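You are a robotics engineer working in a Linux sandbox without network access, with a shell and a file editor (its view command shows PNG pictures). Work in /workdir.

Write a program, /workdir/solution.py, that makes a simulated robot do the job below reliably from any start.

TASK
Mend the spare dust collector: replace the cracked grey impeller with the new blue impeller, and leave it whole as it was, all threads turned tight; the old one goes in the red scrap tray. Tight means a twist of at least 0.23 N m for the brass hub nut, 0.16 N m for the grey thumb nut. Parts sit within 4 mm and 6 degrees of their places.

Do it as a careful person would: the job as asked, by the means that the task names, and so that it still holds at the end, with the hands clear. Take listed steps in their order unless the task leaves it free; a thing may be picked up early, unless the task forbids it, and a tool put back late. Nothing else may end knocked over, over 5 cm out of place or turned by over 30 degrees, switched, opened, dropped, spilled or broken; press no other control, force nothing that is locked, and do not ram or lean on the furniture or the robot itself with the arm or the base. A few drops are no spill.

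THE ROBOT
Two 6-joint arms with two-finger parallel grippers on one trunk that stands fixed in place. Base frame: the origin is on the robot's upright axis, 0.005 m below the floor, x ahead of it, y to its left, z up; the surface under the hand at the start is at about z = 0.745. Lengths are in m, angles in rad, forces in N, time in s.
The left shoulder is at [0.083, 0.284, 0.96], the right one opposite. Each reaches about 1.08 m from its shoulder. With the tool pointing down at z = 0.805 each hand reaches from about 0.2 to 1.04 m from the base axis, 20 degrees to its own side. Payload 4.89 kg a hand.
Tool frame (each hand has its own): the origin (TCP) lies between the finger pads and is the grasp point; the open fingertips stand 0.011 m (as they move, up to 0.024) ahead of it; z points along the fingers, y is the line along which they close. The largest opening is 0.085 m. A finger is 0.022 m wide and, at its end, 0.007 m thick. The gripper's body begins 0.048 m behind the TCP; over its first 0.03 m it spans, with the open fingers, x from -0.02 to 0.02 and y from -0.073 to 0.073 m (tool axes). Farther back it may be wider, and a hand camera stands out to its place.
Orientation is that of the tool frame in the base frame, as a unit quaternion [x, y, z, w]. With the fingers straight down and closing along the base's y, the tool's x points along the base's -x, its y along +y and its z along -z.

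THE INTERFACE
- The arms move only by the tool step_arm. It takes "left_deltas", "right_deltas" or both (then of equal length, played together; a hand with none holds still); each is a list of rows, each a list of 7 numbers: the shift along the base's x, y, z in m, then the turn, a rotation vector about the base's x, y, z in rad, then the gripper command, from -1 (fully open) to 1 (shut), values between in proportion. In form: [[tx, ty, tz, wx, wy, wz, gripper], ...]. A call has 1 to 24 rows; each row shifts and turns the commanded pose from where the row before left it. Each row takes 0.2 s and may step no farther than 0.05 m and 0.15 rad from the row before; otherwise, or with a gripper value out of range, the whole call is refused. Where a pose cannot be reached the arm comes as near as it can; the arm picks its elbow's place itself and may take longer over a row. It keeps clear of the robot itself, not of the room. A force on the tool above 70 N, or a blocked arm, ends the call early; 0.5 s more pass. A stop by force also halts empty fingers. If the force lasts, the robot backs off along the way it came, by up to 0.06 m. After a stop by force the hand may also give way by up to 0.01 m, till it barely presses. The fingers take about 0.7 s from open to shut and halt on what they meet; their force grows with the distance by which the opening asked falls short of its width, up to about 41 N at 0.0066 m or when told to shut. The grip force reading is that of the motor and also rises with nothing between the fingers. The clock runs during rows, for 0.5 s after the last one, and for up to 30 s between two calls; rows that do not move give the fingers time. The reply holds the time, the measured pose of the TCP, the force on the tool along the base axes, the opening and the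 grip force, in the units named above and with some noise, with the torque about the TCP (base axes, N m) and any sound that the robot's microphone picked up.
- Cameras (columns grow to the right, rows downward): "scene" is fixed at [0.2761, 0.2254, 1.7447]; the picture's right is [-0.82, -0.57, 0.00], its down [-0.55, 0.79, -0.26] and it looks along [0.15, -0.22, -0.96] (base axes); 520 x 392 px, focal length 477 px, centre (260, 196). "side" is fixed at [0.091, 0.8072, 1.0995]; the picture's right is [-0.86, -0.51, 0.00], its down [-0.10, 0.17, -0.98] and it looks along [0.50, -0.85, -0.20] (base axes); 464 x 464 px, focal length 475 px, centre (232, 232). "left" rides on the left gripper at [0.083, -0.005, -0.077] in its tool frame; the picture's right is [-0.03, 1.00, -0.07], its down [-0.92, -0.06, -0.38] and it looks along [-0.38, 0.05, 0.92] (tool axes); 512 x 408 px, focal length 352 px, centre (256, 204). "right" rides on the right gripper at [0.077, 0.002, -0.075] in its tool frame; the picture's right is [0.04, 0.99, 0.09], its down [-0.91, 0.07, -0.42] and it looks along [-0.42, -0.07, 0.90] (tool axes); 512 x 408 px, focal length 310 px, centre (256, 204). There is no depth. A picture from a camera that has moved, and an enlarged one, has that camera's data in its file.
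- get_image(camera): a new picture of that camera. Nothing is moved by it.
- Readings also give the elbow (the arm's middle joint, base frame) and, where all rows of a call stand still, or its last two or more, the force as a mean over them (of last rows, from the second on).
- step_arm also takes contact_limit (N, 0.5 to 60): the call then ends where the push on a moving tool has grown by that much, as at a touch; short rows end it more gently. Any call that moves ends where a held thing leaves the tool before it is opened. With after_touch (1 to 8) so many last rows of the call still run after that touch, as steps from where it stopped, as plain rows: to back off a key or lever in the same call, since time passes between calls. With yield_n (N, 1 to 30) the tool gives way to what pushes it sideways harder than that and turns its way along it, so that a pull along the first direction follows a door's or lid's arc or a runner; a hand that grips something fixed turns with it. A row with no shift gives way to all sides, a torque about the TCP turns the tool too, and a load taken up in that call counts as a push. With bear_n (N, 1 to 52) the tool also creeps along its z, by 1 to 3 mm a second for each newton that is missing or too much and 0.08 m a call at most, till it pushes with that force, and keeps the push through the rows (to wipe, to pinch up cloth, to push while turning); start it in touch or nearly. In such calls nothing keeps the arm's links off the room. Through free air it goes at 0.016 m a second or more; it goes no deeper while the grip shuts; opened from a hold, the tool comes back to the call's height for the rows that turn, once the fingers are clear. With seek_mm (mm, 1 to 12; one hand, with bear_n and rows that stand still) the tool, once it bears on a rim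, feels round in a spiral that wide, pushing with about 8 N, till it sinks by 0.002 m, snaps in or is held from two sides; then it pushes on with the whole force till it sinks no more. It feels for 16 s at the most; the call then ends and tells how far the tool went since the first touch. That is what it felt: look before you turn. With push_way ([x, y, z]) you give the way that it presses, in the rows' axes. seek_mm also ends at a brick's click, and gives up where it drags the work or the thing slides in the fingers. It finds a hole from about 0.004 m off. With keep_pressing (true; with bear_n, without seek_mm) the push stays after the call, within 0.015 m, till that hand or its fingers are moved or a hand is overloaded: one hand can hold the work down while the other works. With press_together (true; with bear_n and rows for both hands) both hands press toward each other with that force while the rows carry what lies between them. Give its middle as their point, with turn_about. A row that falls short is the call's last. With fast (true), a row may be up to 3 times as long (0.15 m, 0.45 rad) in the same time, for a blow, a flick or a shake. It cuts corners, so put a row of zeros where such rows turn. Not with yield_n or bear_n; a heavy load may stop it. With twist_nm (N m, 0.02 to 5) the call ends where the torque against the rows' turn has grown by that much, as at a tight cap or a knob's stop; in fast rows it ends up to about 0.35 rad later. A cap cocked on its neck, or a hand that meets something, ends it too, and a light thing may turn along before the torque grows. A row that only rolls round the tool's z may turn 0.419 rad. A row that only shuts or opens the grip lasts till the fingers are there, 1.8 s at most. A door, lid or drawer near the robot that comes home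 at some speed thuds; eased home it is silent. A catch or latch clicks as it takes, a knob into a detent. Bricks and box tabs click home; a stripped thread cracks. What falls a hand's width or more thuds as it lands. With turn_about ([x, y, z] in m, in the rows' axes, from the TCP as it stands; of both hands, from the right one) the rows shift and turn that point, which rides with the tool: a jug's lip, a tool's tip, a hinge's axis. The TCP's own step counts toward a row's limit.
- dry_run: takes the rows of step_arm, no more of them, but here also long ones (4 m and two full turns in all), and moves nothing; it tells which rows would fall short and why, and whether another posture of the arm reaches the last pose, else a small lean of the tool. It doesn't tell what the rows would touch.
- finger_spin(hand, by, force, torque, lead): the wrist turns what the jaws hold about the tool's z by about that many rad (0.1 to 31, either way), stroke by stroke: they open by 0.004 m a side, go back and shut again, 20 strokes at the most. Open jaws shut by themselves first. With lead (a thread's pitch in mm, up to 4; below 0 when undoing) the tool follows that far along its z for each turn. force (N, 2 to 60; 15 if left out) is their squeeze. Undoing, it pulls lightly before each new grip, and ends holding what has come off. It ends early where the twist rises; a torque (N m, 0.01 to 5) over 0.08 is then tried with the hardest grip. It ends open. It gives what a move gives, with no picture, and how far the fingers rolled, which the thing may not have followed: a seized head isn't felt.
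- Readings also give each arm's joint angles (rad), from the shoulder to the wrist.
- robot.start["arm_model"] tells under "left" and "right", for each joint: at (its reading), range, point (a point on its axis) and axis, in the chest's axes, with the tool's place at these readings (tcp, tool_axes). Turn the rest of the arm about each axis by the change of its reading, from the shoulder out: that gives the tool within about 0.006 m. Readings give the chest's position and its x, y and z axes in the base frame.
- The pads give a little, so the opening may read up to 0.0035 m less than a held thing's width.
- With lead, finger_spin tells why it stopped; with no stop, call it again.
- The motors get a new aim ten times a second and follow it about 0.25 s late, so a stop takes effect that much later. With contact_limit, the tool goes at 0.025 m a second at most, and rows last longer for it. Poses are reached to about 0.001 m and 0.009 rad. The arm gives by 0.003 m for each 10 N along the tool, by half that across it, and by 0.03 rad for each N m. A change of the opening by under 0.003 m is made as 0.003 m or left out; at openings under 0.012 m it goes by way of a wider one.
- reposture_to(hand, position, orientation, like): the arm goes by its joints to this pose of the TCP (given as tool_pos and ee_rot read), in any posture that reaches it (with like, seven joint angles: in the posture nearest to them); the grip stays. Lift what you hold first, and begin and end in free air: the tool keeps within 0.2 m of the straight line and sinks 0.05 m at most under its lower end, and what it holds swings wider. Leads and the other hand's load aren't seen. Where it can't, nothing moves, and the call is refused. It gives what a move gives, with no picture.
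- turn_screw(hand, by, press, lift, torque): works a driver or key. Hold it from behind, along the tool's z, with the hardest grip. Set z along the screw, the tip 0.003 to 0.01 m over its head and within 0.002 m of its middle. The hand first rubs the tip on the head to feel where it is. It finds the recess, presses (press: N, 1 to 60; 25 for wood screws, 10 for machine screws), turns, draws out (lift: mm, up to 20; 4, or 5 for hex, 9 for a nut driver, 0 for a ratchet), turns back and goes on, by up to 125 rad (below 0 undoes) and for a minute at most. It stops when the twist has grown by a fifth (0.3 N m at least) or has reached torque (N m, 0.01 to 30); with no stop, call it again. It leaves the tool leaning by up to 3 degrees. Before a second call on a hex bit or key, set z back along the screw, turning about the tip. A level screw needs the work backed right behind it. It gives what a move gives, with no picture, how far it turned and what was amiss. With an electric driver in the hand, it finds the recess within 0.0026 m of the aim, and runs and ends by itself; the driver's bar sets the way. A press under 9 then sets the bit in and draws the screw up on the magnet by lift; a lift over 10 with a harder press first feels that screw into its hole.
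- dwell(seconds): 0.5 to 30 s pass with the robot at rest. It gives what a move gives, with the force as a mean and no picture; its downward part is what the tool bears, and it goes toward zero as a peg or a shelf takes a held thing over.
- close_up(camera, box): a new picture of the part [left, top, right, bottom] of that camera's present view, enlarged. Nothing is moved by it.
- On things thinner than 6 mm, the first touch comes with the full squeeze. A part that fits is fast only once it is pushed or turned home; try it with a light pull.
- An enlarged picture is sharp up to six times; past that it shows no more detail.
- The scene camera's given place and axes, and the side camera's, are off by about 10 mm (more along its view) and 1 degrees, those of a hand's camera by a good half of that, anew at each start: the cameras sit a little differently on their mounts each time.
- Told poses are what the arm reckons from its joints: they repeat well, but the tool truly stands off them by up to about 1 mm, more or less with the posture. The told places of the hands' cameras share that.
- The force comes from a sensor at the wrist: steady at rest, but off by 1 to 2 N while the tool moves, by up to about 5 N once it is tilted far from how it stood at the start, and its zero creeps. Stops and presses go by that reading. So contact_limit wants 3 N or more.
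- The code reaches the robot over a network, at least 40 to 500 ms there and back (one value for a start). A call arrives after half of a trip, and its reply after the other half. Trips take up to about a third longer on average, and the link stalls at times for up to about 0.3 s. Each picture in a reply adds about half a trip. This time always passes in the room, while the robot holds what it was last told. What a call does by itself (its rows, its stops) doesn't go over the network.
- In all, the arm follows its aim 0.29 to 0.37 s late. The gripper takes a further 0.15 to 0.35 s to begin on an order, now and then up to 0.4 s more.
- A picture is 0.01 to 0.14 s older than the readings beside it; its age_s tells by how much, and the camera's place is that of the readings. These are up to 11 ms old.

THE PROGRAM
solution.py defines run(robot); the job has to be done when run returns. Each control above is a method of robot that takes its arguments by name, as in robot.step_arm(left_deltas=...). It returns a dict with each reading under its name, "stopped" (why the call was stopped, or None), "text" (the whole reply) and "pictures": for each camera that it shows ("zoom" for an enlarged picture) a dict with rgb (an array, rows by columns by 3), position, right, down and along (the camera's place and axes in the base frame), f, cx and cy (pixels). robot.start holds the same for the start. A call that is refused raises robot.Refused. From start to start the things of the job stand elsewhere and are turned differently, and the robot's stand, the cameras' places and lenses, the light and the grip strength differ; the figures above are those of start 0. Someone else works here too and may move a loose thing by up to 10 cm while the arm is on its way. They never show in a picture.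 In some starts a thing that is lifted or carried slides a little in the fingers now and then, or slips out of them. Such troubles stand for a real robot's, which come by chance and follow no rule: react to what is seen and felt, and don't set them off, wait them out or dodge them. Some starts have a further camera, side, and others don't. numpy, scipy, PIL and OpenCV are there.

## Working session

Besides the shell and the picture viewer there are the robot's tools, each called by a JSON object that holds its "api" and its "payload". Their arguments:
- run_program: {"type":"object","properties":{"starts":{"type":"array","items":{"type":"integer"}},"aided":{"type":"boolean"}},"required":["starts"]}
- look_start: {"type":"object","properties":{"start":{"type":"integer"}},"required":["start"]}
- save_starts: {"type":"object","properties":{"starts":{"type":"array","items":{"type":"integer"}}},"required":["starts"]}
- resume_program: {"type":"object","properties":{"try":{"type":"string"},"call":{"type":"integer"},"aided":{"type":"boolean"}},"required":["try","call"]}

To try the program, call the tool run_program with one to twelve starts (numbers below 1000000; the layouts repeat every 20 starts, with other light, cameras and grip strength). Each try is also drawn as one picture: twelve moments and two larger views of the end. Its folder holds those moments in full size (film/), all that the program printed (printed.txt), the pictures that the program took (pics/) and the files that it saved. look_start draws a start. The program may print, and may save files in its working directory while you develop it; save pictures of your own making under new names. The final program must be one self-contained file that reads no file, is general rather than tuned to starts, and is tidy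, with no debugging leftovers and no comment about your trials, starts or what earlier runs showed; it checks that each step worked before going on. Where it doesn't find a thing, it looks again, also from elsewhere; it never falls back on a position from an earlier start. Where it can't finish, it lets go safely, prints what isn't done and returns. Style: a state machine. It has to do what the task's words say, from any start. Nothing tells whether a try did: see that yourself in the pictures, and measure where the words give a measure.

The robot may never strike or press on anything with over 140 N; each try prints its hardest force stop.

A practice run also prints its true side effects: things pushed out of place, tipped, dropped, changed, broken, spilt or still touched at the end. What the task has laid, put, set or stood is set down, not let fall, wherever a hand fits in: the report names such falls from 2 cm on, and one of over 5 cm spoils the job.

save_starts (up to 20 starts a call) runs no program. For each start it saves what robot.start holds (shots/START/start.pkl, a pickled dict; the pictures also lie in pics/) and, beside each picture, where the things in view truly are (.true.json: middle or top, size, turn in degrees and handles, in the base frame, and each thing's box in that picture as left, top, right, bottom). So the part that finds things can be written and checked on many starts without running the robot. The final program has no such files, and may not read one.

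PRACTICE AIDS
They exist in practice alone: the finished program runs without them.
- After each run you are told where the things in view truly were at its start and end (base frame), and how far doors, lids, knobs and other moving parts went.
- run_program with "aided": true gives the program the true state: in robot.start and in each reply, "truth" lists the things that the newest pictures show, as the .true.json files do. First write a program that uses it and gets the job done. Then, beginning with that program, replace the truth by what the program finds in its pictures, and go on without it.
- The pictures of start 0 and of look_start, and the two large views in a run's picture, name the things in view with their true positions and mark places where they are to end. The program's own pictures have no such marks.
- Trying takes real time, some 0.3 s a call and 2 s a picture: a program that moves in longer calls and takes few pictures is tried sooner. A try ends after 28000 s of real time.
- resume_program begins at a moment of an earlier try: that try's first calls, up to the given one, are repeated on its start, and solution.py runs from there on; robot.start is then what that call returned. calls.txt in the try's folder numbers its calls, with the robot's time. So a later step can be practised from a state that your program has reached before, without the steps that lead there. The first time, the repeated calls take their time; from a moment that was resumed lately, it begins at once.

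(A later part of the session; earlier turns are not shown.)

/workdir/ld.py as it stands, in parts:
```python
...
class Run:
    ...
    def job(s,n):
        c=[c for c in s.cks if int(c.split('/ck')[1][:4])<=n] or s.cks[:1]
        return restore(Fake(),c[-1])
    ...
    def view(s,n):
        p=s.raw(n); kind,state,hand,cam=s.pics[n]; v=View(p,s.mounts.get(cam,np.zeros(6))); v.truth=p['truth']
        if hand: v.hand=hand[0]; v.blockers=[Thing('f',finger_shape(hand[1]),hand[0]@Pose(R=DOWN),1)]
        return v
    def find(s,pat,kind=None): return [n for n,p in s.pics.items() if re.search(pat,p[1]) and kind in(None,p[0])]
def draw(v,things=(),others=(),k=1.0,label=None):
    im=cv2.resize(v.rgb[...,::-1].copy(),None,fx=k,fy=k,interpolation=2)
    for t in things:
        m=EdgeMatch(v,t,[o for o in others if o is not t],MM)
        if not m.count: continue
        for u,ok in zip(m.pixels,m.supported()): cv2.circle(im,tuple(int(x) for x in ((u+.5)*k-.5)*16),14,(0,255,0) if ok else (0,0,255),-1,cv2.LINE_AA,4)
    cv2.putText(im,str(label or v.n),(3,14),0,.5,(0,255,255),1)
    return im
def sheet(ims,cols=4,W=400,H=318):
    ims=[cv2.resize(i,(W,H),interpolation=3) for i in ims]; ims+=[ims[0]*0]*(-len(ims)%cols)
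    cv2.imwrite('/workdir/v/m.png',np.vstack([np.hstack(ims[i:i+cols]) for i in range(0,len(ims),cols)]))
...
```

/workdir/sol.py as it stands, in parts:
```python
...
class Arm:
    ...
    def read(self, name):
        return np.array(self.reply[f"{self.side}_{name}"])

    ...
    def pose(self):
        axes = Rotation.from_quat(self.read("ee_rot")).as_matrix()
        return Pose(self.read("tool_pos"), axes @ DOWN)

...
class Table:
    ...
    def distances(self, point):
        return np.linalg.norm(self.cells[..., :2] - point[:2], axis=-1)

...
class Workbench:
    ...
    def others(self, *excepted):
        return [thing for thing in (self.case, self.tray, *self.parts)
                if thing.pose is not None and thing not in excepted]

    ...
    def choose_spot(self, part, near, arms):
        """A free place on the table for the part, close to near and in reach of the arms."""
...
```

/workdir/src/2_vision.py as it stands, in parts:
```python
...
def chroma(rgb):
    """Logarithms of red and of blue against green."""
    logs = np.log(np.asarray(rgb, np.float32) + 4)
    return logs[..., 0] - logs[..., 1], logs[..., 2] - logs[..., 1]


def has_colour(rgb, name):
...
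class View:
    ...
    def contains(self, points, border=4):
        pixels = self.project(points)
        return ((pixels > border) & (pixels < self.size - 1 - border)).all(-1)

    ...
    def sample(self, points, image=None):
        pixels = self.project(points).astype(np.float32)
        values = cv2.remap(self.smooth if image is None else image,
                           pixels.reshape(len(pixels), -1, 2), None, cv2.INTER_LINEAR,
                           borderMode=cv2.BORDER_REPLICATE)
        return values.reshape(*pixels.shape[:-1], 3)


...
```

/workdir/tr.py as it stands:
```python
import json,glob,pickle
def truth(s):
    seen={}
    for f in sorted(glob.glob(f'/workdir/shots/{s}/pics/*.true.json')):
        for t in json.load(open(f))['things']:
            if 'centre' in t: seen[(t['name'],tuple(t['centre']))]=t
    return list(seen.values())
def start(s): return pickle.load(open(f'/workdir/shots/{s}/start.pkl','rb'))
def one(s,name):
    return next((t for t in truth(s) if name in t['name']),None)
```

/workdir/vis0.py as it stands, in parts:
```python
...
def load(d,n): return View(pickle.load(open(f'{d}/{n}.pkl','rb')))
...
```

```bash
cd /workdir && cat src/6_states.py src/dev.py
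```

```text
# --------------------------------------------------------------------------- the job

Step = namedtuple("Step", "goal part")
TAKE_OFF, SCRAP, FIT = "take off", "scrap", "fit"


class Repair(Workbench):
    """The state machine: each state is a method that returns the next one."""

    def __init__(self, robot):
        super().__init__(robot)
        self.steps = ([Step(TAKE_OFF, part) for part in self.covers]
                      + [Step(SCRAP, self.old_impeller), Step(FIT, self.new_impeller)]
                      + [Step(FIT, part) for part in reversed(self.covers)])
        self.tries = Counter()
        self.resume = self.survey
        self.views = []
        self.place = None

    @property
    def step(self):
        return self.steps[0]

    @property
    def part(self):
        return self.step.part

    def run(self):
        state = self.survey
        while state:
            try:
                state = state()
            except (Setback, self.robot.Refused) as trouble:
                print(f"Setback: {trouble}")
                state = self.recover
            except Hopeless as trouble:
                print(f"Giving up: {trouble}")
                state = self.give_up

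    def count_try(self, what, limit):
        self.tries[self.step, what] += 1
        if self.tries[self.step, what] > limit:
            raise Hopeless(f"too many tries to {self.step.goal} the {self.part.name}")

    # ---- getting to know the table

    def survey(self):
        """Find the unit with the scene camera, or else with a hand's camera."""
        for arm in self.arms:
            self.rest(arm)
        z = NOMINAL_TABLE_Z + self.grille.seat.p[2]
        for view in itertools.chain([self.scene_view()], self.overviews(np.array([0.6, 0.1]))):
            sighting = best_fit(self.grille, [view], candidates(self.grille, view, z), LEVEL, reach=6 * MM)
            if sighting:
                self.grille.pose = sighting.pose.at_height(z)
                self.arms.sort(key=lambda arm: flat_distance(arm.shoulder, self.grille.pose.p))
                self.rest(self.arm)
                return self.measure_unit
        raise Setback("the dust collector is nowhere to be seen")

    def measure_unit(self):
        """Calibrate the hand camera on the grille, and take the grille's height by touch."""
        arm, grille = self.arm, self.grille
        arm.grip(WIDE_OPEN)
        self.views, sightings = self.sight_all_round(grille)
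        rough = calibrate(grille, self.views, sightings, 0.02)
        self.adopt_calibration(grille, rough)
        grille.scale = rough.scale
        arm.grip(0.02)
        reach = grille.height + fingertip_reach(arm.gap)
        touch = Pose(grille.pose.apply([0, 0.015, reach]), yaw=arm.aim.yaw)
        arm.move(touch.shifted(0.015 * UP))
        if not arm.feel(touch.shifted(-0.015 * UP), stride=2 * MM):
            raise Setback("the fingers did not find the grille")
        grille.pose = grille.pose.at_height(arm.pose.p[2] - reach)
        arm.move(touch.shifted(0.08 * UP))
        result = calibrate(grille, self.views, sightings, 0.3 * MM)
        self.adopt_calibration(grille, result)
        for thing in (self.case, *self.parts):
            thing.scale = result.scale
        self.case.pose = grille.pose @ grille.seat.inverse()
        for part in (*self.covers, self.old_impeller):
            part.pose = self.seat(part)
        self.table = Table(self.case.pose.p[2])
        return self.chart_table

    def chart_table(self):
        """Find the tray, the blue impeller, and a free place for each part that comes off."""
        self.arm.grip(WIDE_OPEN)
        views = list(self.overviews(self.case.pose.p))
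        for view in [*views, self.scene_view()]:
            if self.tray.pose is None:
                self.tray.pose, self.tray.scale = find_tray(view, self.table.z) or (None, 1.0)
            if self.new_impeller.pose is None:
                self.recognise(self.new_impeller, view)
        if self.tray.pose is None or self.new_impeller.pose is None:
            raise Setback("the tray or the blue impeller is nowhere to be seen")
        for view in self.views:
            view.remount(self.arm.mount)
        self.table.chart(views + self.views, self.others())
        for part in sorted(self.covers, key=lambda part: -part.radius):
            part.spot = self.choose_spot(part, self.case.pose.p, [self.arm])
        self.resume = self.inspect
        return self.inspect

    # ---- one step after the other

    def inspect(self):
        """Look at the present step's part: the step is done, or the part says what to do."""
        goal, part = self.step
        self.count_try("inspect", 9)
        self.arm.grip(part.opening)
        self.locate(part)
        if self.is_done():
            self.steps.pop(0)
            if not self.steps:
                return self.retreat
            self.use(self.arms[0])
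            return self.inspect
        if self.is_on_thread(part):
            return self.screw_down if goal == FIT else self.unscrew
        return self.pick_up

    def is_done(self):
        goal, part = self.step
        if goal == FIT:
            return self.is_seated(part) and (part.tight or not part.torque)
        if goal == SCRAP:
            return self.tray.covers(part.pose.p, -0.04) and part.pose.p[2] < self.table.z + 0.012
        return not self.case.covers(part.pose.p, part.radius + 0.02)

    def use(self, arm):
        if arm is not self.arm:
            self.rest(self.arm)
            self.arm = arm

    def pick_up(self):
        """Grip the part with an arm that can take it on, and lift it off its guide."""
        goal, part = self.step
        self.place = {TAKE_OFF: part.spot, SCRAP: self.tray.pose, FIT: self.seat(part)}[goal]
        deliver = {TAKE_OFF: self.lay_down, SCRAP: self.scrap, FIT: self.insert}[goal]
        able = [arm for arm in self.arms if arm.reaches((part.pose @ part.grip).p)]
        if not able:
            raise Hopeless(f"the {part.name} is out of reach")
        direct = [arm for arm in able if arm.reaches((self.place @ part.grip).p)]
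        if not direct:
            self.place, deliver = self.choose_spot(part, part.pose.p, self.arms), self.lay_down
        if (direct or able)[0] is not self.arm:
            self.use((direct or able)[0])
            if not self.arm.calibrated:
                self.adopt_calibration(part, calibrate(part, *self.sight_all_round(part), 0.3 * MM))
            return self.inspect
        self.reach_for(part)
        self.close_on(part)
        self.take(part)
        gripped = self.arm.aim
        rise = 6 * MM + part.guided * self.case.covers(part.pose.p)
        if self.arm.feel(gripped.shifted(rise * UP), force=7) and part.fills(self.arm.gap):
            self.arm.feel(gripped, force=7)
            self.let_go()
            raise Setback(f"the {part.name} sticks")
        return deliver

    def lay_down(self):
        """Set the load down at the chosen place, by touch."""
        part, arm = self.load, self.arm
        self.check_grip()
        self.travel(self.delivery(self.place).shifted(0.025 * UP), pause=1)
        hand = self.delivery(self.place)
        arm.move(hand.shifted(0.012 * UP))
        touched = arm.feel(hand.shifted(-8 * MM * UP), stride=3 * MM)
        self.check_grip()
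        if not touched or self.load_height() > self.place.p[2] + 9 * MM:
            self.table.bare &= self.table.distances(self.place.p) > 0.03
            part.spot = None
            raise Setback(f"the {part.name} did not come to rest where it should")
        self.let_go()
        return self.inspect

    def scrap(self):
        """See that the tray is still there, and lay the load into its middle."""
        for _ in range(3):
            believed = self.tray.pose
            view = self.look_from(self.delivery(believed).shifted(0.11 * UP))
            if not self.recognise(self.tray, view):
                self.search(self.tray)
            elif flat_distance(believed.p, self.tray.pose.p) < 0.02:
                break
        if not self.arm.reaches(self.tray.pose.p):
            raise Setback("the tray is out of this arm's reach")
        self.place = self.tray.pose.shifted(TRAY_FLOOR * UP)
        return self.lay_down

    def insert(self):
        """Bring the load over its guide and lower it; feel around where it catches."""
        part, arm = self.load, self.arm
        self.check_grip()
        self.travel(self.delivery(self.seat(part)).shifted((part.guided + 0.025) * UP), pause=1)
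        view = self.locate_load()
        self.locate_unit(view)
        seat = self.seat(part)
        arm.zoom(view, seat.p + part.guided * UP, 0.02)
        hand = self.delivery(seat)
        rest = THREAD_LENGTH if part.torque else 0.0
        if part.torque:
            spin = WRIST_RANGE - arm.wrist(hand)
            hand = seat @ Pose(yaw=spin) @ seat.inverse() @ hand
            arm.roll_to(WRIST_RANGE)
        for offset in MM * np.vstack([(0, 0, 0), ring(1.1, 0, 6), ring(2.2, 0, 8)]):
            arm.settle(hand.shifted(offset + (part.guided + 3 * MM) * UP), lever=0 if part.round else 0.075)
            touched = arm.feel(arm.aim.at_height(hand.p[2] + rest - 4 * MM), stride=3 * MM)
            self.check_grip()
            if not touched:
                raise Setback(f"the {part.name} met nothing at its seat")
            if self.load_height() - seat.p[2] < rest + 1.8 * MM:
                if part.torque:
                    return self.screw_down
                self.let_go()
                return self.inspect
            arm.move(arm.aim.at_height(hand.p[2] + part.guided + 3 * MM), stride=0.01)
        raise Setback(f"the {part.name} does not go onto its seat")

    def check_grip(self):
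        if not self.load.fills(self.arm.gap):
            raise Setback(f"the {self.load.name} slipped out of the fingers")

    # ---- threads

    def unscrew(self):
        """Turn the nut up its thread stroke by stroke, till a light pull lifts it."""
        nut, arm = self.part, self.arm
        self.reach_for(nut)
        gripped = arm.pose.inverse() @ nut.pose
        to_go = self.seat(nut).p[2] + THREAD_LENGTH - nut.pose.p[2]
        for stroke in range(12):
            arm.grip(nut.opening)
            arm.roll_to(-WRIST_RANGE)
            self.close_on(nut)
            if stroke == 0:
                arm.move(arm.aim.shifted(-PRESS * UP))
                arm.roll(0.5, swing=0.1)
                arm.move(arm.aim.shifted(PRESS * UP))
            if arm.roll(WRIST_RANGE - arm.wrist(arm.aim), STROKE_RISE):
                raise Setback(f"the {nut.name} does not turn")
            to_go -= STROKE_RISE
            if to_go < 0.5 * MM and not arm.feel(arm.aim.shifted(7 * MM * UP), stride=2 * MM):
                self.load, self.in_hand = nut, Pose(gripped.p * UP)
                self.place = nut.spot
                return self.lay_down
        raise Setback(f"the {nut.name} does not come off")

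    def screw_down(self):
        """Turn the nut down its thread stroke by stroke, till it begins to bear."""
        nut, arm = self.part, self.arm
        if not self.load:
            self.reach_for(nut)
        self.load, nut.pose = None, self.seat(nut)
        lowest = (nut.pose @ nut.grip).p[2]
        height = arm.pose.p[2]
        for stroke in range(12):
            if stroke or arm.opening != SHUT:
                arm.grip(nut.opening)
                arm.roll(WRIST_RANGE - arm.wrist(arm.aim), height - arm.aim.p[2])
                self.close_on(nut)
            arm.move(arm.aim.at_height(height - 2 * MM))
            height = max(height - STROKE_RISE, lowest)
            if arm.roll(-WRIST_RANGE - arm.wrist(arm.aim), -STROKE_RISE,
                        swing=0.41 if height > lowest + 2 * MM else 0.2, twist_nm=0.12):
                return self.tighten
        raise Setback(f"the {nut.name} does not take its thread")

    def tighten(self):
        """Turn the nut in small steps, holding the unit down, till the twist is well over tight."""
        nut, arm = self.part, self.arm
        arm.grip(nut.opening)
        arm.roll_to(WRIST_RANGE)
        arm.move(arm.aim.levelled().at_height((nut.pose @ nut.grip).p[2] + 0.5 * MM), pause=2)
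        zero = arm.twist(2)
        self.close_on(nut)
        arm.move(arm.aim.shifted(-PRESS * UP))
        twists = [0.0]
        while arm.wrist(arm.aim) > 0.1 - WRIST_RANGE and not nut.tight:
            arm.roll(-0.07, pause=2)
            twists.append(arm.twist(4 if arm.twist(1) - zero > nut.torque else 1) - zero)
            firm = sum(twist > nut.torque + 0.04 for twist in twists)
            nut.tight = firm >= 2 and twists[-1] > nut.torque + 0.15 or firm >= 8
        print("twists", np.round(twists, 2))
        arm.roll(0.03, PRESS)
        arm.grip(nut.opening)
        return self.inspect

    # ---- endings

    def recover(self):
        """Get the hand free; a part that is still held is laid on the table first."""
        self.count_try("recover", 6)
        arm, part = self.arm, self.load
        arm.aim = arm.pose
        if part and not part.fills(arm.gap):
            self.let_go()
        elif not part and arm.opening == SHUT:
            arm.grip(min(max(arm.gap + 0.008, self.part.opening), WIDE_OPEN))
        arm.feel(arm.aim.shifted(0.04 * UP), force=8)
        if self.load:
            self.place = part.spot = part.spot or self.choose_spot(part, arm.aim.p, [arm])
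            return self.lay_down
        return self.resume

    def retreat(self):
        try:
            self.rest(self.arm)
        except (Setback, self.robot.Refused) as trouble:
            print(f"The hand could not withdraw: {trouble}")
        for goal, part in self.steps:
            print(f"Not done: {goal} the {part.name}")
        if not self.steps:
            print("The dust collector is mended.")

    def give_up(self):
        """Lower a part that is still held until it rests, and let go of it."""
        if self.load:
            self.arm.feel(self.arm.aim.at_height(self.table.z + 0.02))
            self.let_go()
        elif self.arm.opening == SHUT:
            self.arm.grip(self.part.opening)
        return self.retreat


def run(robot):
    Repair(robot).run()


# ---- dev harness
import sys, pickle, time, traceback, os
np.set_printoptions(precision=4, suppress=True, linewidth=200)
class Spy:
    def __init__(s, r):
        s.r = r; s.Refused = r.Refused; s.start = r.start; s.n = 0; s.t = 0; s.truth = {}
    def __getattr__(s, name):
        if name.startswith('__'): raise AttributeError(name)
        def call(**kw):
            s.n += 1
            try: o = getattr(s.r, name)(**kw)
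            except s.r.Refused as e:
                print('  #%d REFUSED' % s.n, name, e); raise
            s.t = o.get('t', s.t)
            if o.get('pictures'):
                for c, p in o['pictures'].items():
                    q = dict(p); q['rgb'] = cv2.imencode('.png', p['rgb'])[1]; q['truth'] = o.get('truth')
                    pickle.dump(q, open('p%04d.pkl' % s.n, 'wb')); p['n'] = s.n
                    print('  #%d pic %s' % (s.n, c))
                for t in o.get('truth') or []:
                    if 'centre' in t and any(k in t['name'] for k in ('case', 'nut', 'grille', 'filter', 'guard', 'impeller', 'tray')) and 'goal' not in t['name']:
                        key = (t['name'], tuple(t['centre']), t['yaw'], t['tilt'])
                        if key not in s.truth: s.truth[key] = 1; print('      T', t['name'], t['centre'], t['yaw'], t['tilt'], t['foot_top_z'])
            else:
                h = 'right' if 'right_deltas' in kw else 'left'
                rows = np.array(kw.get(h + '_deltas', [[0] * 7]))
                ex = ' | '.join(l for l in o['text'].split('\n') if not l.startswith(('left_', 'right_', 'chest', 't:')) and 'joints allow' not in l)
                R = Pose(R=Rotation.from_quat(o[h + '_ee_rot']).as_matrix() @ DOWN)
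                print('  #%d %.0f %s %s n%d d%s w%.2f' % (s.n, s.t, name[:4], h[0], len(rows), (rows[:, :3].sum(0) * 1e3).round(1).tolist(), rows[:, 5].sum()), {k: v for k, v in kw.items() if 'deltas' not in k} or '',
                      o[h + '_tool_pos'], 'y%.1f t%.1f' % (np.degrees(R.yaw), np.degrees(R.tilt)), 'F', o[h + '_ft_force'], 'T', o[h + '_ft_torque'], 'g', o[h + '_finger_gap'], o[h + '_gripper_force'], ex[:230])
            return o
        return call
_fit, _view = fit, View.__init__
def _vinit(self, picture, mount):
    _view(self, picture, mount); self.n = picture.get('n')
View.__init__ = _vinit
def fit(thing, views, start, spread=LYING, others=(), reach=3 * MM):
    s = _fit(thing, views, start, spread, others, reach)
    who = sys._getframe(1).f_code.co_name
    if s.score > 0.45 or who not in ('<listcomp>',):
        if not any(f.name == 'rough_fit' for f in traceback.extract_stack(limit=5)):
            print('    fit', thing.name, '#%s' % views[0].n, 'dof%d' % (spread > 0).sum(), s.pose.p, 'yaw %.1f tilt %.1f sc %.3f sup %.2f paint %.2f share %.2f' % (np.degrees(s.pose.yaw), np.degrees(s.pose.tilt), s.scale, s.support, s.paint, s.share), 'moved', ((s.pose.p - start.p) * 1e3).round(1))
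    return s
class _P(pickle.Pickler):
    def persistent_id(self, o):
        if isinstance(o, Spy): return 'robot'
        for k, v in globals().items():
            if v is o and isinstance(o, (Shape, type)) and getattr(o, '__module__', __name__) == __name__: return k
class _U(pickle.Unpickler):
    def persistent_load(self, k): return self.robot if k == 'robot' else globals()[k]
def _wrap_state(name):
    f = getattr(Repair, name)
    def g(self):
        r = self.robot
        print('STATE', name, '%s %s' % (self.step.goal, self.part.name) if self.steps else '', 't=%.0f call=%d cpu=%.0f' % (r.t, r.n, time.process_time()))
        if name not in ('survey', 'measure_unit', 'chart_table') and not getattr(r, 'offline', 0) == 1:
            d = {k: v for k, v in self.__dict__.items() if k not in ('views', 'resume')}
            d['table'] = (self.table.z, self.table.bare, self.table.clutter.astype(np.float16))
            with open('ck%04d_%s.pkl' % (r.n, name), 'wb') as fh: _P(fh).dump(d)
        return f(self)
    g.__name__ = name; setattr(Repair, name, g)
for _n, _f in list(vars(Repair).items()):
    if _n in 'survey measure_unit chart_table inspect pick_up lay_down scrap insert unscrew screw_down tighten recover retreat give_up final_check right_up'.split(): _wrap_state(_n)
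def restore(robot, path):
    job = Repair.__new__(Repair); fresh = Repair(robot); job.__dict__.update(fresh.__dict__)
    u = _U(open(path, 'rb')); u.robot = robot; d = u.load()
    z, bare, clutter = d.pop('table'); job.__dict__.update(d); job.table = Table(z); job.table.bare = bare; job.table.clutter = clutter.astype(float)
    job.resume = job.inspect
    return job
RESUME = None
def run(robot):
    out = sys.stdout; sys.stdout = open('log.txt', 'w', buffering=1); spy = Spy(robot)
    try:
        if RESUME:
            import base64, zlib
            open('resume.pkl', 'wb').write(zlib.decompress(base64.b64decode(RESUME[2])))
            if 'left_tool_pos' not in spy.start: spy.start = robot.dwell(seconds=0.5)
            job = restore(spy, 'resume.pkl'); spy.n = RESUME[0]; job.survey = getattr(job, RESUME[1])
        else: job = Repair(spy)
        job.run()
    except Exception: traceback.print_exc(file=sys.stdout); print('CRASH')
    sys.stdout.flush(); sys.stdout = out
    for l in open('log.txt'):
        if l.startswith(('Setback', 'Giving', 'CRASH', 'The ')): print(l[:110].rstrip())
```

```bash
cd /workdir && cat ld.py tmap.py show.py seg.sh && ls runs && ls runs/010_start53 | head -20 && df -h . | tail -1
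```

```text
"""load pictures of a dev run with finger masks and the calibrated mount"""
import re,glob,pickle,sys,time
import numpy as np
_src=open('/workdir/sol.py').read()+open('/workdir/src/dev.py').read()
exec(compile(_src,'/workdir/solution_dev','exec'))
fit_logged=fit; fit=_fit
import tr,mont
class Fake:
    Refused=KeyError; start=tr.start(0); n=0; t=0; offline=1
class Run:
    def __init__(s,d):
        s.d='/workdir/runs/'+d; s.pics={}; last={}; state=''; s.log=open(s.d+'/log.txt').read().split('\n'); cam='left'
        for l in s.log:
            if l.startswith('STATE'): state=l[6:l.index(' t=')]
            m=re.match(r'  #(\d+) \d+ \w+ (\w) .*?(\[[-\d., ]+\]) y(\S+) t\S+ F.* g (\S+) ',l)
            if m: last[m[2]]=(Pose(eval(m[3]),yaw=np.radians(float(m[4]))),float(m[5]))
            m=re.match(r'  #(\d+) pic (\w+)',l)
            if m:
                if m[2]!='zoom': cam=m[2]
                s.pics[int(m[1])]=(m[2],state,last.get(cam[0]),cam)
        s.cks=sorted(glob.glob(s.d+'/ck*.pkl'))
        s.mounts={a.side:a.mount for a in s.job(99999).arms} if s.cks else {}
    def job(s,n):
        c=[c for c in s.cks if int(c.split('/ck')[1][:4])<=n] or s.cks[:1]
        return restore(Fake(),c[-1])
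    def raw(s,n):
        p=pickle.load(open(s.d+'/p%04d.pkl'%n,'rb')); p['rgb']=cv2.imdecode(p['rgb'],1); p['n']=n; return p
    def view(s,n):
        p=s.raw(n); kind,state,hand,cam=s.pics[n]; v=View(p,s.mounts.get(cam,np.zeros(6))); v.truth=p['truth']
        if hand: v.hand=hand[0]; v.blockers=[Thing('f',finger_shape(hand[1]),hand[0]@Pose(R=DOWN),1)]
        return v
    def find(s,pat,kind=None): return [n for n,p in s.pics.items() if re.search(pat,p[1]) and kind in(None,p[0])]
def draw(v,things=(),others=(),k=1.0,label=None):
    im=cv2.resize(v.rgb[...,::-1].copy(),None,fx=k,fy=k,interpolation=2)
    for t in things:
        m=EdgeMatch(v,t,[o for o in others if o is not t],MM)
        if not m.count: continue
        for u,ok in zip(m.pixels,m.supported()): cv2.circle(im,tuple(int(x) for x in ((u+.5)*k-.5)*16),14,(0,255,0) if ok else (0,0,255),-1,cv2.LINE_AA,4)
    cv2.putText(im,str(label or v.n),(3,14),0,.5,(0,255,255),1)
    return im
def sheet(ims,cols=4,W=400,H=318):
    ims=[cv2.resize(i,(W,H),interpolation=3) for i in ims]; ims+=[ims[0]*0]*(-len(ims)%cols)
    cv2.imwrite('/workdir/v/m.png',np.vstack([np.hstack(ims[i:i+cols]) for i in range(0,len(ims),cols)]))
def th(t,s): return Thing(t.name,t.shape,s.pose,s.scale)
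def S(s): return 'None' if s is None else '%s yaw %.2f tilt %.1f sc %.3f sup %.2f paint %.2f share %.2f'%(s.pose.p,np.degrees(s.pose.yaw),np.degrees(s.pose.tilt),s.scale,s.support,s.paint,s.share)
from ld import *
ims=[]
for d in sys.argv[2:]:
    r=Run(d); st=int(d.split('start')[1])%20
    c=tr.one(st,'case'); vs=[r.view(n) for n in r.find('chart','left')]+[r.view(n) for n in r.find('measure','left')]
    if r.cks: job=r.job(0); things=job.others(); z=job.table.z
    else: job=None; z=[t for v in vs for t in v.truth if 'case' in t['name']][0]['foot_top_z'][0] if vs[0].truth else .742; things=[Thing('c',CASE,Pose([*c['centre'][:2],z],yaw=np.radians(c['yaw'])))]
    T=Table(z); T.chart(vs,things)
    if sys.argv[1]=='v':
      for v in vs[:5]:
        im=draw(v); im[T.wood_in(v,things[0].pose.p)]//=np.array([1,1,3],np.uint8); ims.append(im)
    im=np.dstack([T.clutter/.3*255]*3).astype(np.uint8); im[T.bare]=(0,130,0)
    for t in things: im[t.covers(T.cells)]=(0,0,255)
    if job:
        job.table=T
        for p in job.parts: p.spot=None
        for p in sorted(job.covers,key=lambda p:-p.radius):
            p.spot=job.choose_spot(p,job.case.pose.p,[job.arm]); im[Thing('',p.shape,p.spot,p.scale).covers(T.cells)]=(255,150,0)
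    ims.append(cv2.resize(im[::-1,::-1],None,fx=3,fy=3,interpolation=0))
sheet(ims,6 if sys.argv[1]=='v' else 4,330 if sys.argv[1]=='v' else 400,250 if sys.argv[1]=='v' else 280)
from ld import *
r=Run(sys.argv[1]); ns=[int(a) for a in sys.argv[2:]]; c=min(4,len(ns)); sheet([draw(r.view(n)) for n in ns],c,400 if c>3 else 512,318 if c>3 else 408)
#!/bin/bash
# seg.sh run_dir first_call last_call [width]
awk -v a=$2 -v b=$3 '/^  #[0-9]+/{n=substr($1,2)+0} n>=a && n<=b' runs/$1/log.txt | sed -E "s/ step l / /; s/, /,/g; s/'contact_limit': /cl/; s/stopped in row ([0-9]+) \(left hand\): the force on the tool changed by as much as was asked.*/TOUCH \1/; s/; the commanded pose.*//" | cut -c1-${4:-210}
002_start0
003_start0
004_start0
005_start0
006_start0
008_start0
008_start1
008_start4
008_start7
009_start20
009_start21
009_start27
009_start32
009_start36
010_start40
010_start42
010_start47
010_start53
calls.txt
ck0046_inspect.pkl
ck0049_unscrew.pkl
ck0094_lay_down.pkl
ck0100_inspect.pkl
ck0102_inspect.pkl
ck0105_unscrew.pkl
ck0144_lay_down.pkl
ck0150_inspect.pkl
ck0152_inspect.pkl
ck0157_pick_up.pkl
ck0164_lay_down.pkl
ck0170_inspect.pkl
ck0172_inspect.pkl
ck0176_pick_up.pkl
ck0183_lay_down.pkl
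ck0189_inspect.pkl
ck0192_inspect.pkl
ck0195_pick_up.pkl
ck0201_lay_down.pkl
/dev/vda        252G  2.1G   80G   3% /
```

```bash
cd /workdir && grep STATE runs/010_start53/log.txt | awk '{$1="";print}' | paste - - | column -t -s$'\t'
```

```text
bash: column: command not found
```

```bash
cd /workdir && grep STATE runs/010_start53/log.txt | sed 's/STATE //; s/ cpu=.*//' | paste - - - | cut -c1-200; python3 - <<'E'
import re
s=open('/workdir/tmap.py').read()
s=s.replace("""            p.spot=job.choose_spot(p,job.case.pose.p,[job.arm]); im[""","""            try: p.spot=job.choose_spot(p,job.case.pose.p,[job.arm])
            except Hopeless as e: print(d,e); continue
            im[""")
open('/workdir/tmap.py','w').write(s)
E
python3 tmap.py v 010_start40 010_start42 010_start47 010_start53
```

```text
survey take off first thumb nut t=0 call=0	measure_unit take off first thumb nut t=13 call=7	chart_table take off first thumb nut t=54 call=27
inspect take off first thumb nut t=85 call=46	unscrew take off first thumb nut t=99 call=49	lay_down take off first thumb nut t=198 call=94
inspect take off first thumb nut t=210 call=100	inspect take off second thumb nut t=212 call=102	unscrew take off second thumb nut t=216 call=105
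lay_down take off second thumb nut t=306 call=144	inspect take off second thumb nut t=317 call=150	inspect take off grille t=319 call=152
pick_up take off grille t=326 call=157	lay_down take off grille t=338 call=164	inspect take off grille t=348 call=170
inspect take off filter t=350 call=172	pick_up take off filter t=357 call=176	lay_down take off filter t=366 call=183
inspect take off filter t=376 call=189	inspect take off fan guard t=379 call=192	pick_up take off fan guard t=384 call=195
lay_down take off fan guard t=394 call=201	inspect take off fan guard t=406 call=207	inspect take off hub nut t=408 call=209
unscrew take off hub nut t=417 call=214	lay_down take off hub nut t=508 call=253	inspect take off hub nut t=522 call=259
inspect scrap cracked impeller t=524 call=262	pick_up scrap cracked impeller t=531 call=267	scrap scrap cracked impeller t=545 call=276
lay_down scrap cracked impeller t=551 call=280	inspect scrap cracked impeller t=558 call=284	inspect fit blue impeller t=560 call=286
pick_up fit blue impeller t=564 call=289	insert fit blue impeller t=574 call=296	inspect fit blue impeller t=618 call=331
inspect fit hub nut t=620 call=333	pick_up fit hub nut t=627 call=338	insert fit hub nut t=639 call=347
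screw_down fit hub nut t=656 call=361	tighten fit hub nut t=729 call=388	inspect fit hub nut t=891 call=498
inspect fit fan guard t=896 call=503	pick_up fit fan guard t=904 call=508	insert fit fan guard t=912 call=514
inspect fit fan guard t=933 call=527	inspect fit filter t=934 call=529	pick_up fit filter t=939 call=532
insert fit filter t=947 call=538	inspect fit filter t=965 call=551	inspect fit grille t=967 call=553
pick_up fit grille t=974 call=557	insert fit grille t=982 call=563	recover fit grille t=1136 call=676
lay_down fit grille t=1140 call=677	inspect fit grille t=1149 call=683	pick_up fit grille t=1151 call=685
insert fit grille t=1162 call=693	inspect fit grille t=1176 call=702	inspect fit second thumb nut t=1178 call=704
pick_up fit second thumb nut t=1186 call=709	insert fit second thumb nut t=1198 call=718	screw_down fit second thumb nut t=1214 call=731
tighten fit second thumb nut t=1275 call=754	inspect fit second thumb nut t=1413 call=844	screw_down fit second thumb nut t=1418 call=848
tighten fit second thumb nut t=1438 call=862	inspect fit second thumb nut t=1510 call=914	inspect fit first thumb nut t=1514 call=918
pick_up fit first thumb nut t=1518 call=921	insert fit first thumb nut t=1528 call=928	screw_down fit first thumb nut t=1544 call=941
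tighten fit first thumb nut t=1620 call=970	inspect fit first thumb nut t=1733 call=1046	retreat  t=1737 call=1050
010_start42 there is no room on the table for the fan guard
```

View /workdir/v/m.png

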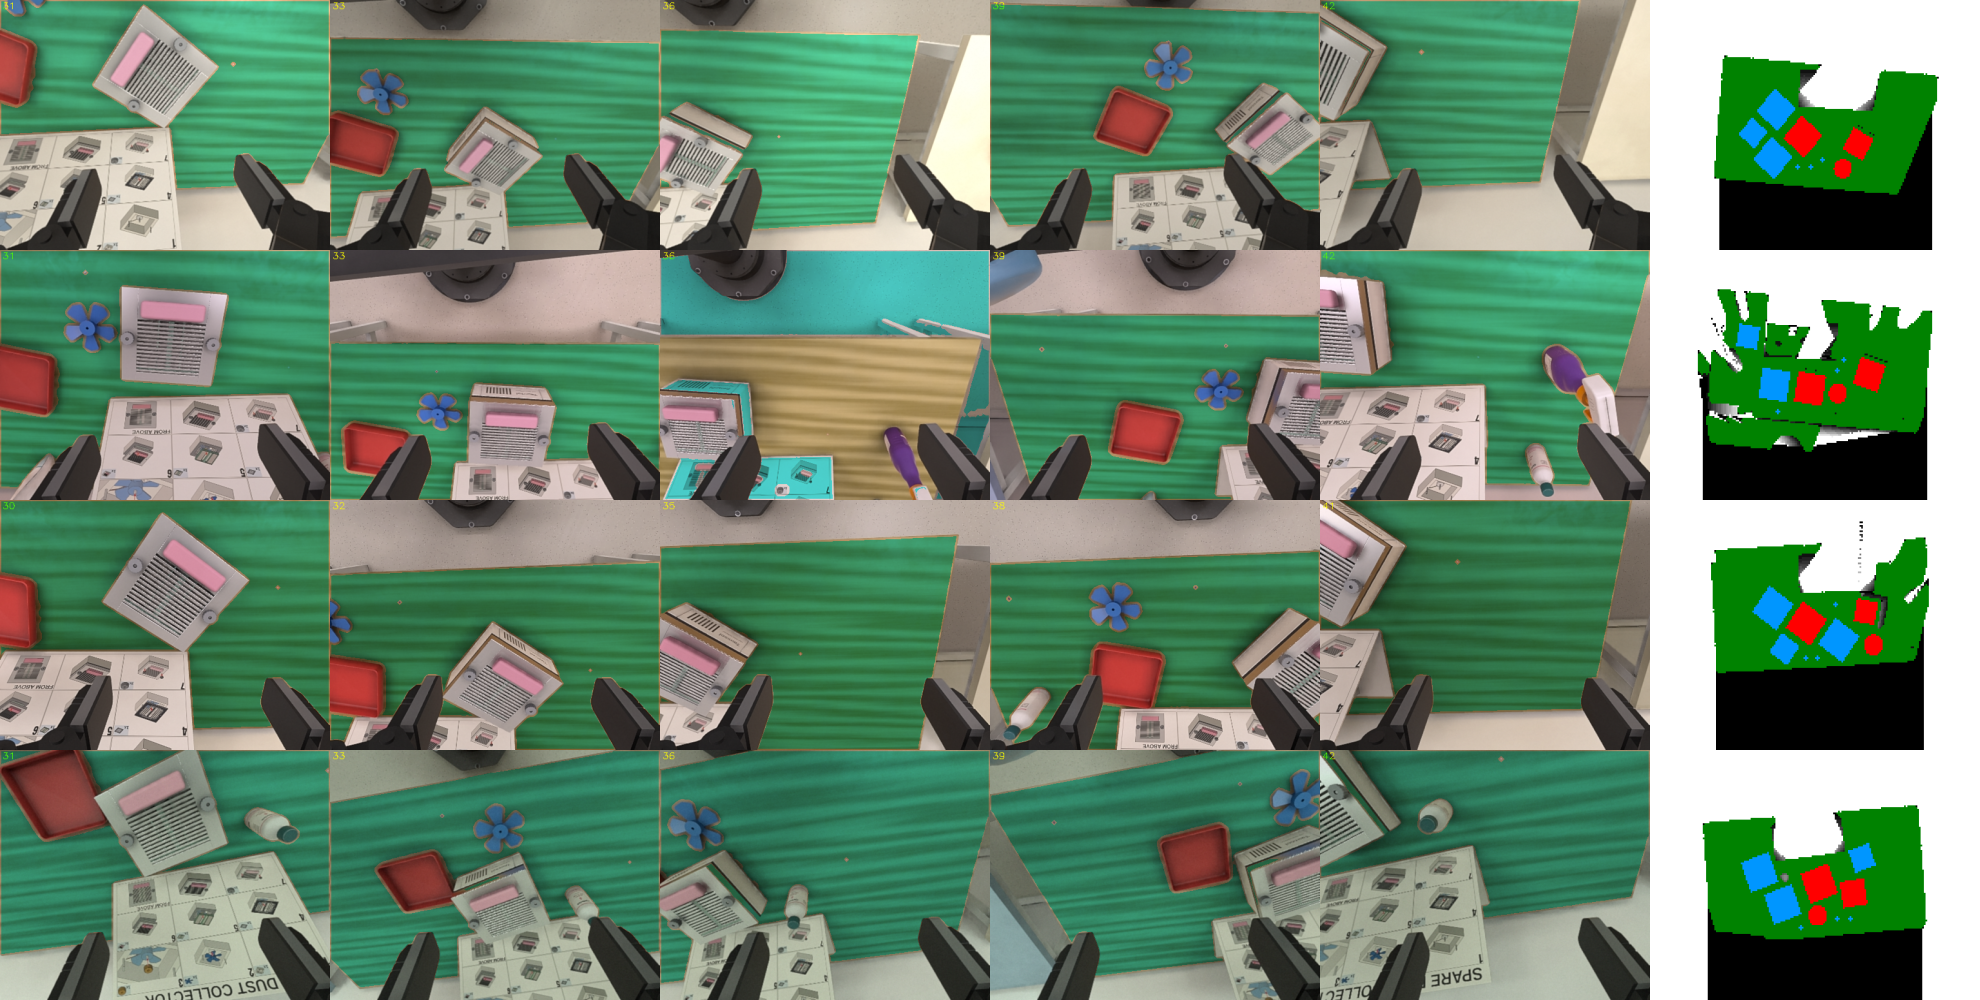

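```bash
cd /workdir && cat > t9.py <<'E'
from ld import *
for d in sys.argv[1:]:
    r=Run(d); job=r.job(0) ; T=job.table; mid=job.case.pose.p
    print(d)
    for n in r.find('chart','left')+r.find('measure','left'):
        v=r.view(n); dist=T.distances(mid)
        near=T.cells[(dist<0.3)&(dist>.14)&v.contains(T.cells)]
        rgb=v.sample(near); red,blue=chroma(rgb); t=red+1j*blue
        m=(red-blue>.35)&~has_colour(rgb,'red')
        print('  ',n,len(near),m.sum(),np.round([np.median(red[m]),np.median(blue[m])],3),np.median(rgb[m,1]), np.round([np.median(red[~m]),np.median(blue[~m])],3))
E
python3 t9.py 010_start42 010_start53
```

```text
010_start42
   31 1693 1179 [ 0.156 -0.355] 133.0 [ 0.089 -0.025]
   33 2208 1181 [ 0.159 -0.384] 138.0 [ 0.1   -0.036]
   36 1606 764 [ 0.159 -0.389] 137.5 [ 0.102 -0.038]
   39 1322 674 [ 0.16  -0.379] 133.0 [ 0.112 -0.035]
   42 973 582 [ 0.157 -0.376] 139.0 [ 0.095 -0.036]
   45 812 459 [ 0.159 -0.371] 137.0 [ 0.091 -0.032]
   10 1723 1163 [ 0.156 -0.357] 138.0 [ 0.089 -0.026]
   12 1577 1019 [ 0.156 -0.355] 145.0 [ 0.089 -0.025]
   14 1397 874 [ 0.157 -0.36 ] 141.0 [ 0.09  -0.025]
   17 1438 801 [ 0.155 -0.342] 142.0 [ 0.105 -0.034]
   20 1453 789 [ 0.153 -0.348] 162.0 [ 0.095 -0.032]
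   23 1314 706 [ 0.156 -0.358] 139.0 [ 0.091 -0.025]
010_start53
   31 1491 659 [ 0.125 -0.282] 118.0 [-0.03  -0.117]
   33 2204 1199 [ 0.128 -0.288] 119.0 [-0.033 -0.114]
   36 1629 716 [ 0.124 -0.284] 113.0 [-0.039 -0.116]
   39 1437 629 [ 0.134 -0.29 ] 114.0 [-0.028 -0.113]
   42 903 368 [ 0.125 -0.285] 103.0 [-0.036 -0.122]
   45 893 362 [ 0.135 -0.299] 104.0 [-0.033 -0.121]
   10 1441 549 [ 0.128 -0.288] 108.0 [-0.029 -0.119]
   12 1366 494 [ 0.128 -0.289] 112.0 [-0.032 -0.119]
   14 1338 491 [ 0.13  -0.288] 104.0 [-0.03  -0.117]
   17 1305 605 [ 0.123 -0.271] 111.0 [ 0.091 -0.108]
   20 1316 412 [ 0.119 -0.274] 121.0 [-0.033 -0.121]
   23 1226 345 [ 0.128 -0.288] 117.0 [-0.035 -0.115]
```

```bash
cd /workdir && cat > t10.py <<'E'
from ld import *
r=Run('010_start53')
ns=r.find('insert','left')
ims=[]
for n in ns[:8]:
    v=r.view(n); job=r.job(n); job.load.pose=v.hand@job.in_hand
    ims.append(draw(v,[job.load,job.case] if 'guard' in job.load.name or 'imp' in job.load.name or 'hub' in job.load.name else [job.load],job.others(),k=1))
sheet(ims,4,512,408)
E
python3 t10.py
```

```text
(no output)
```

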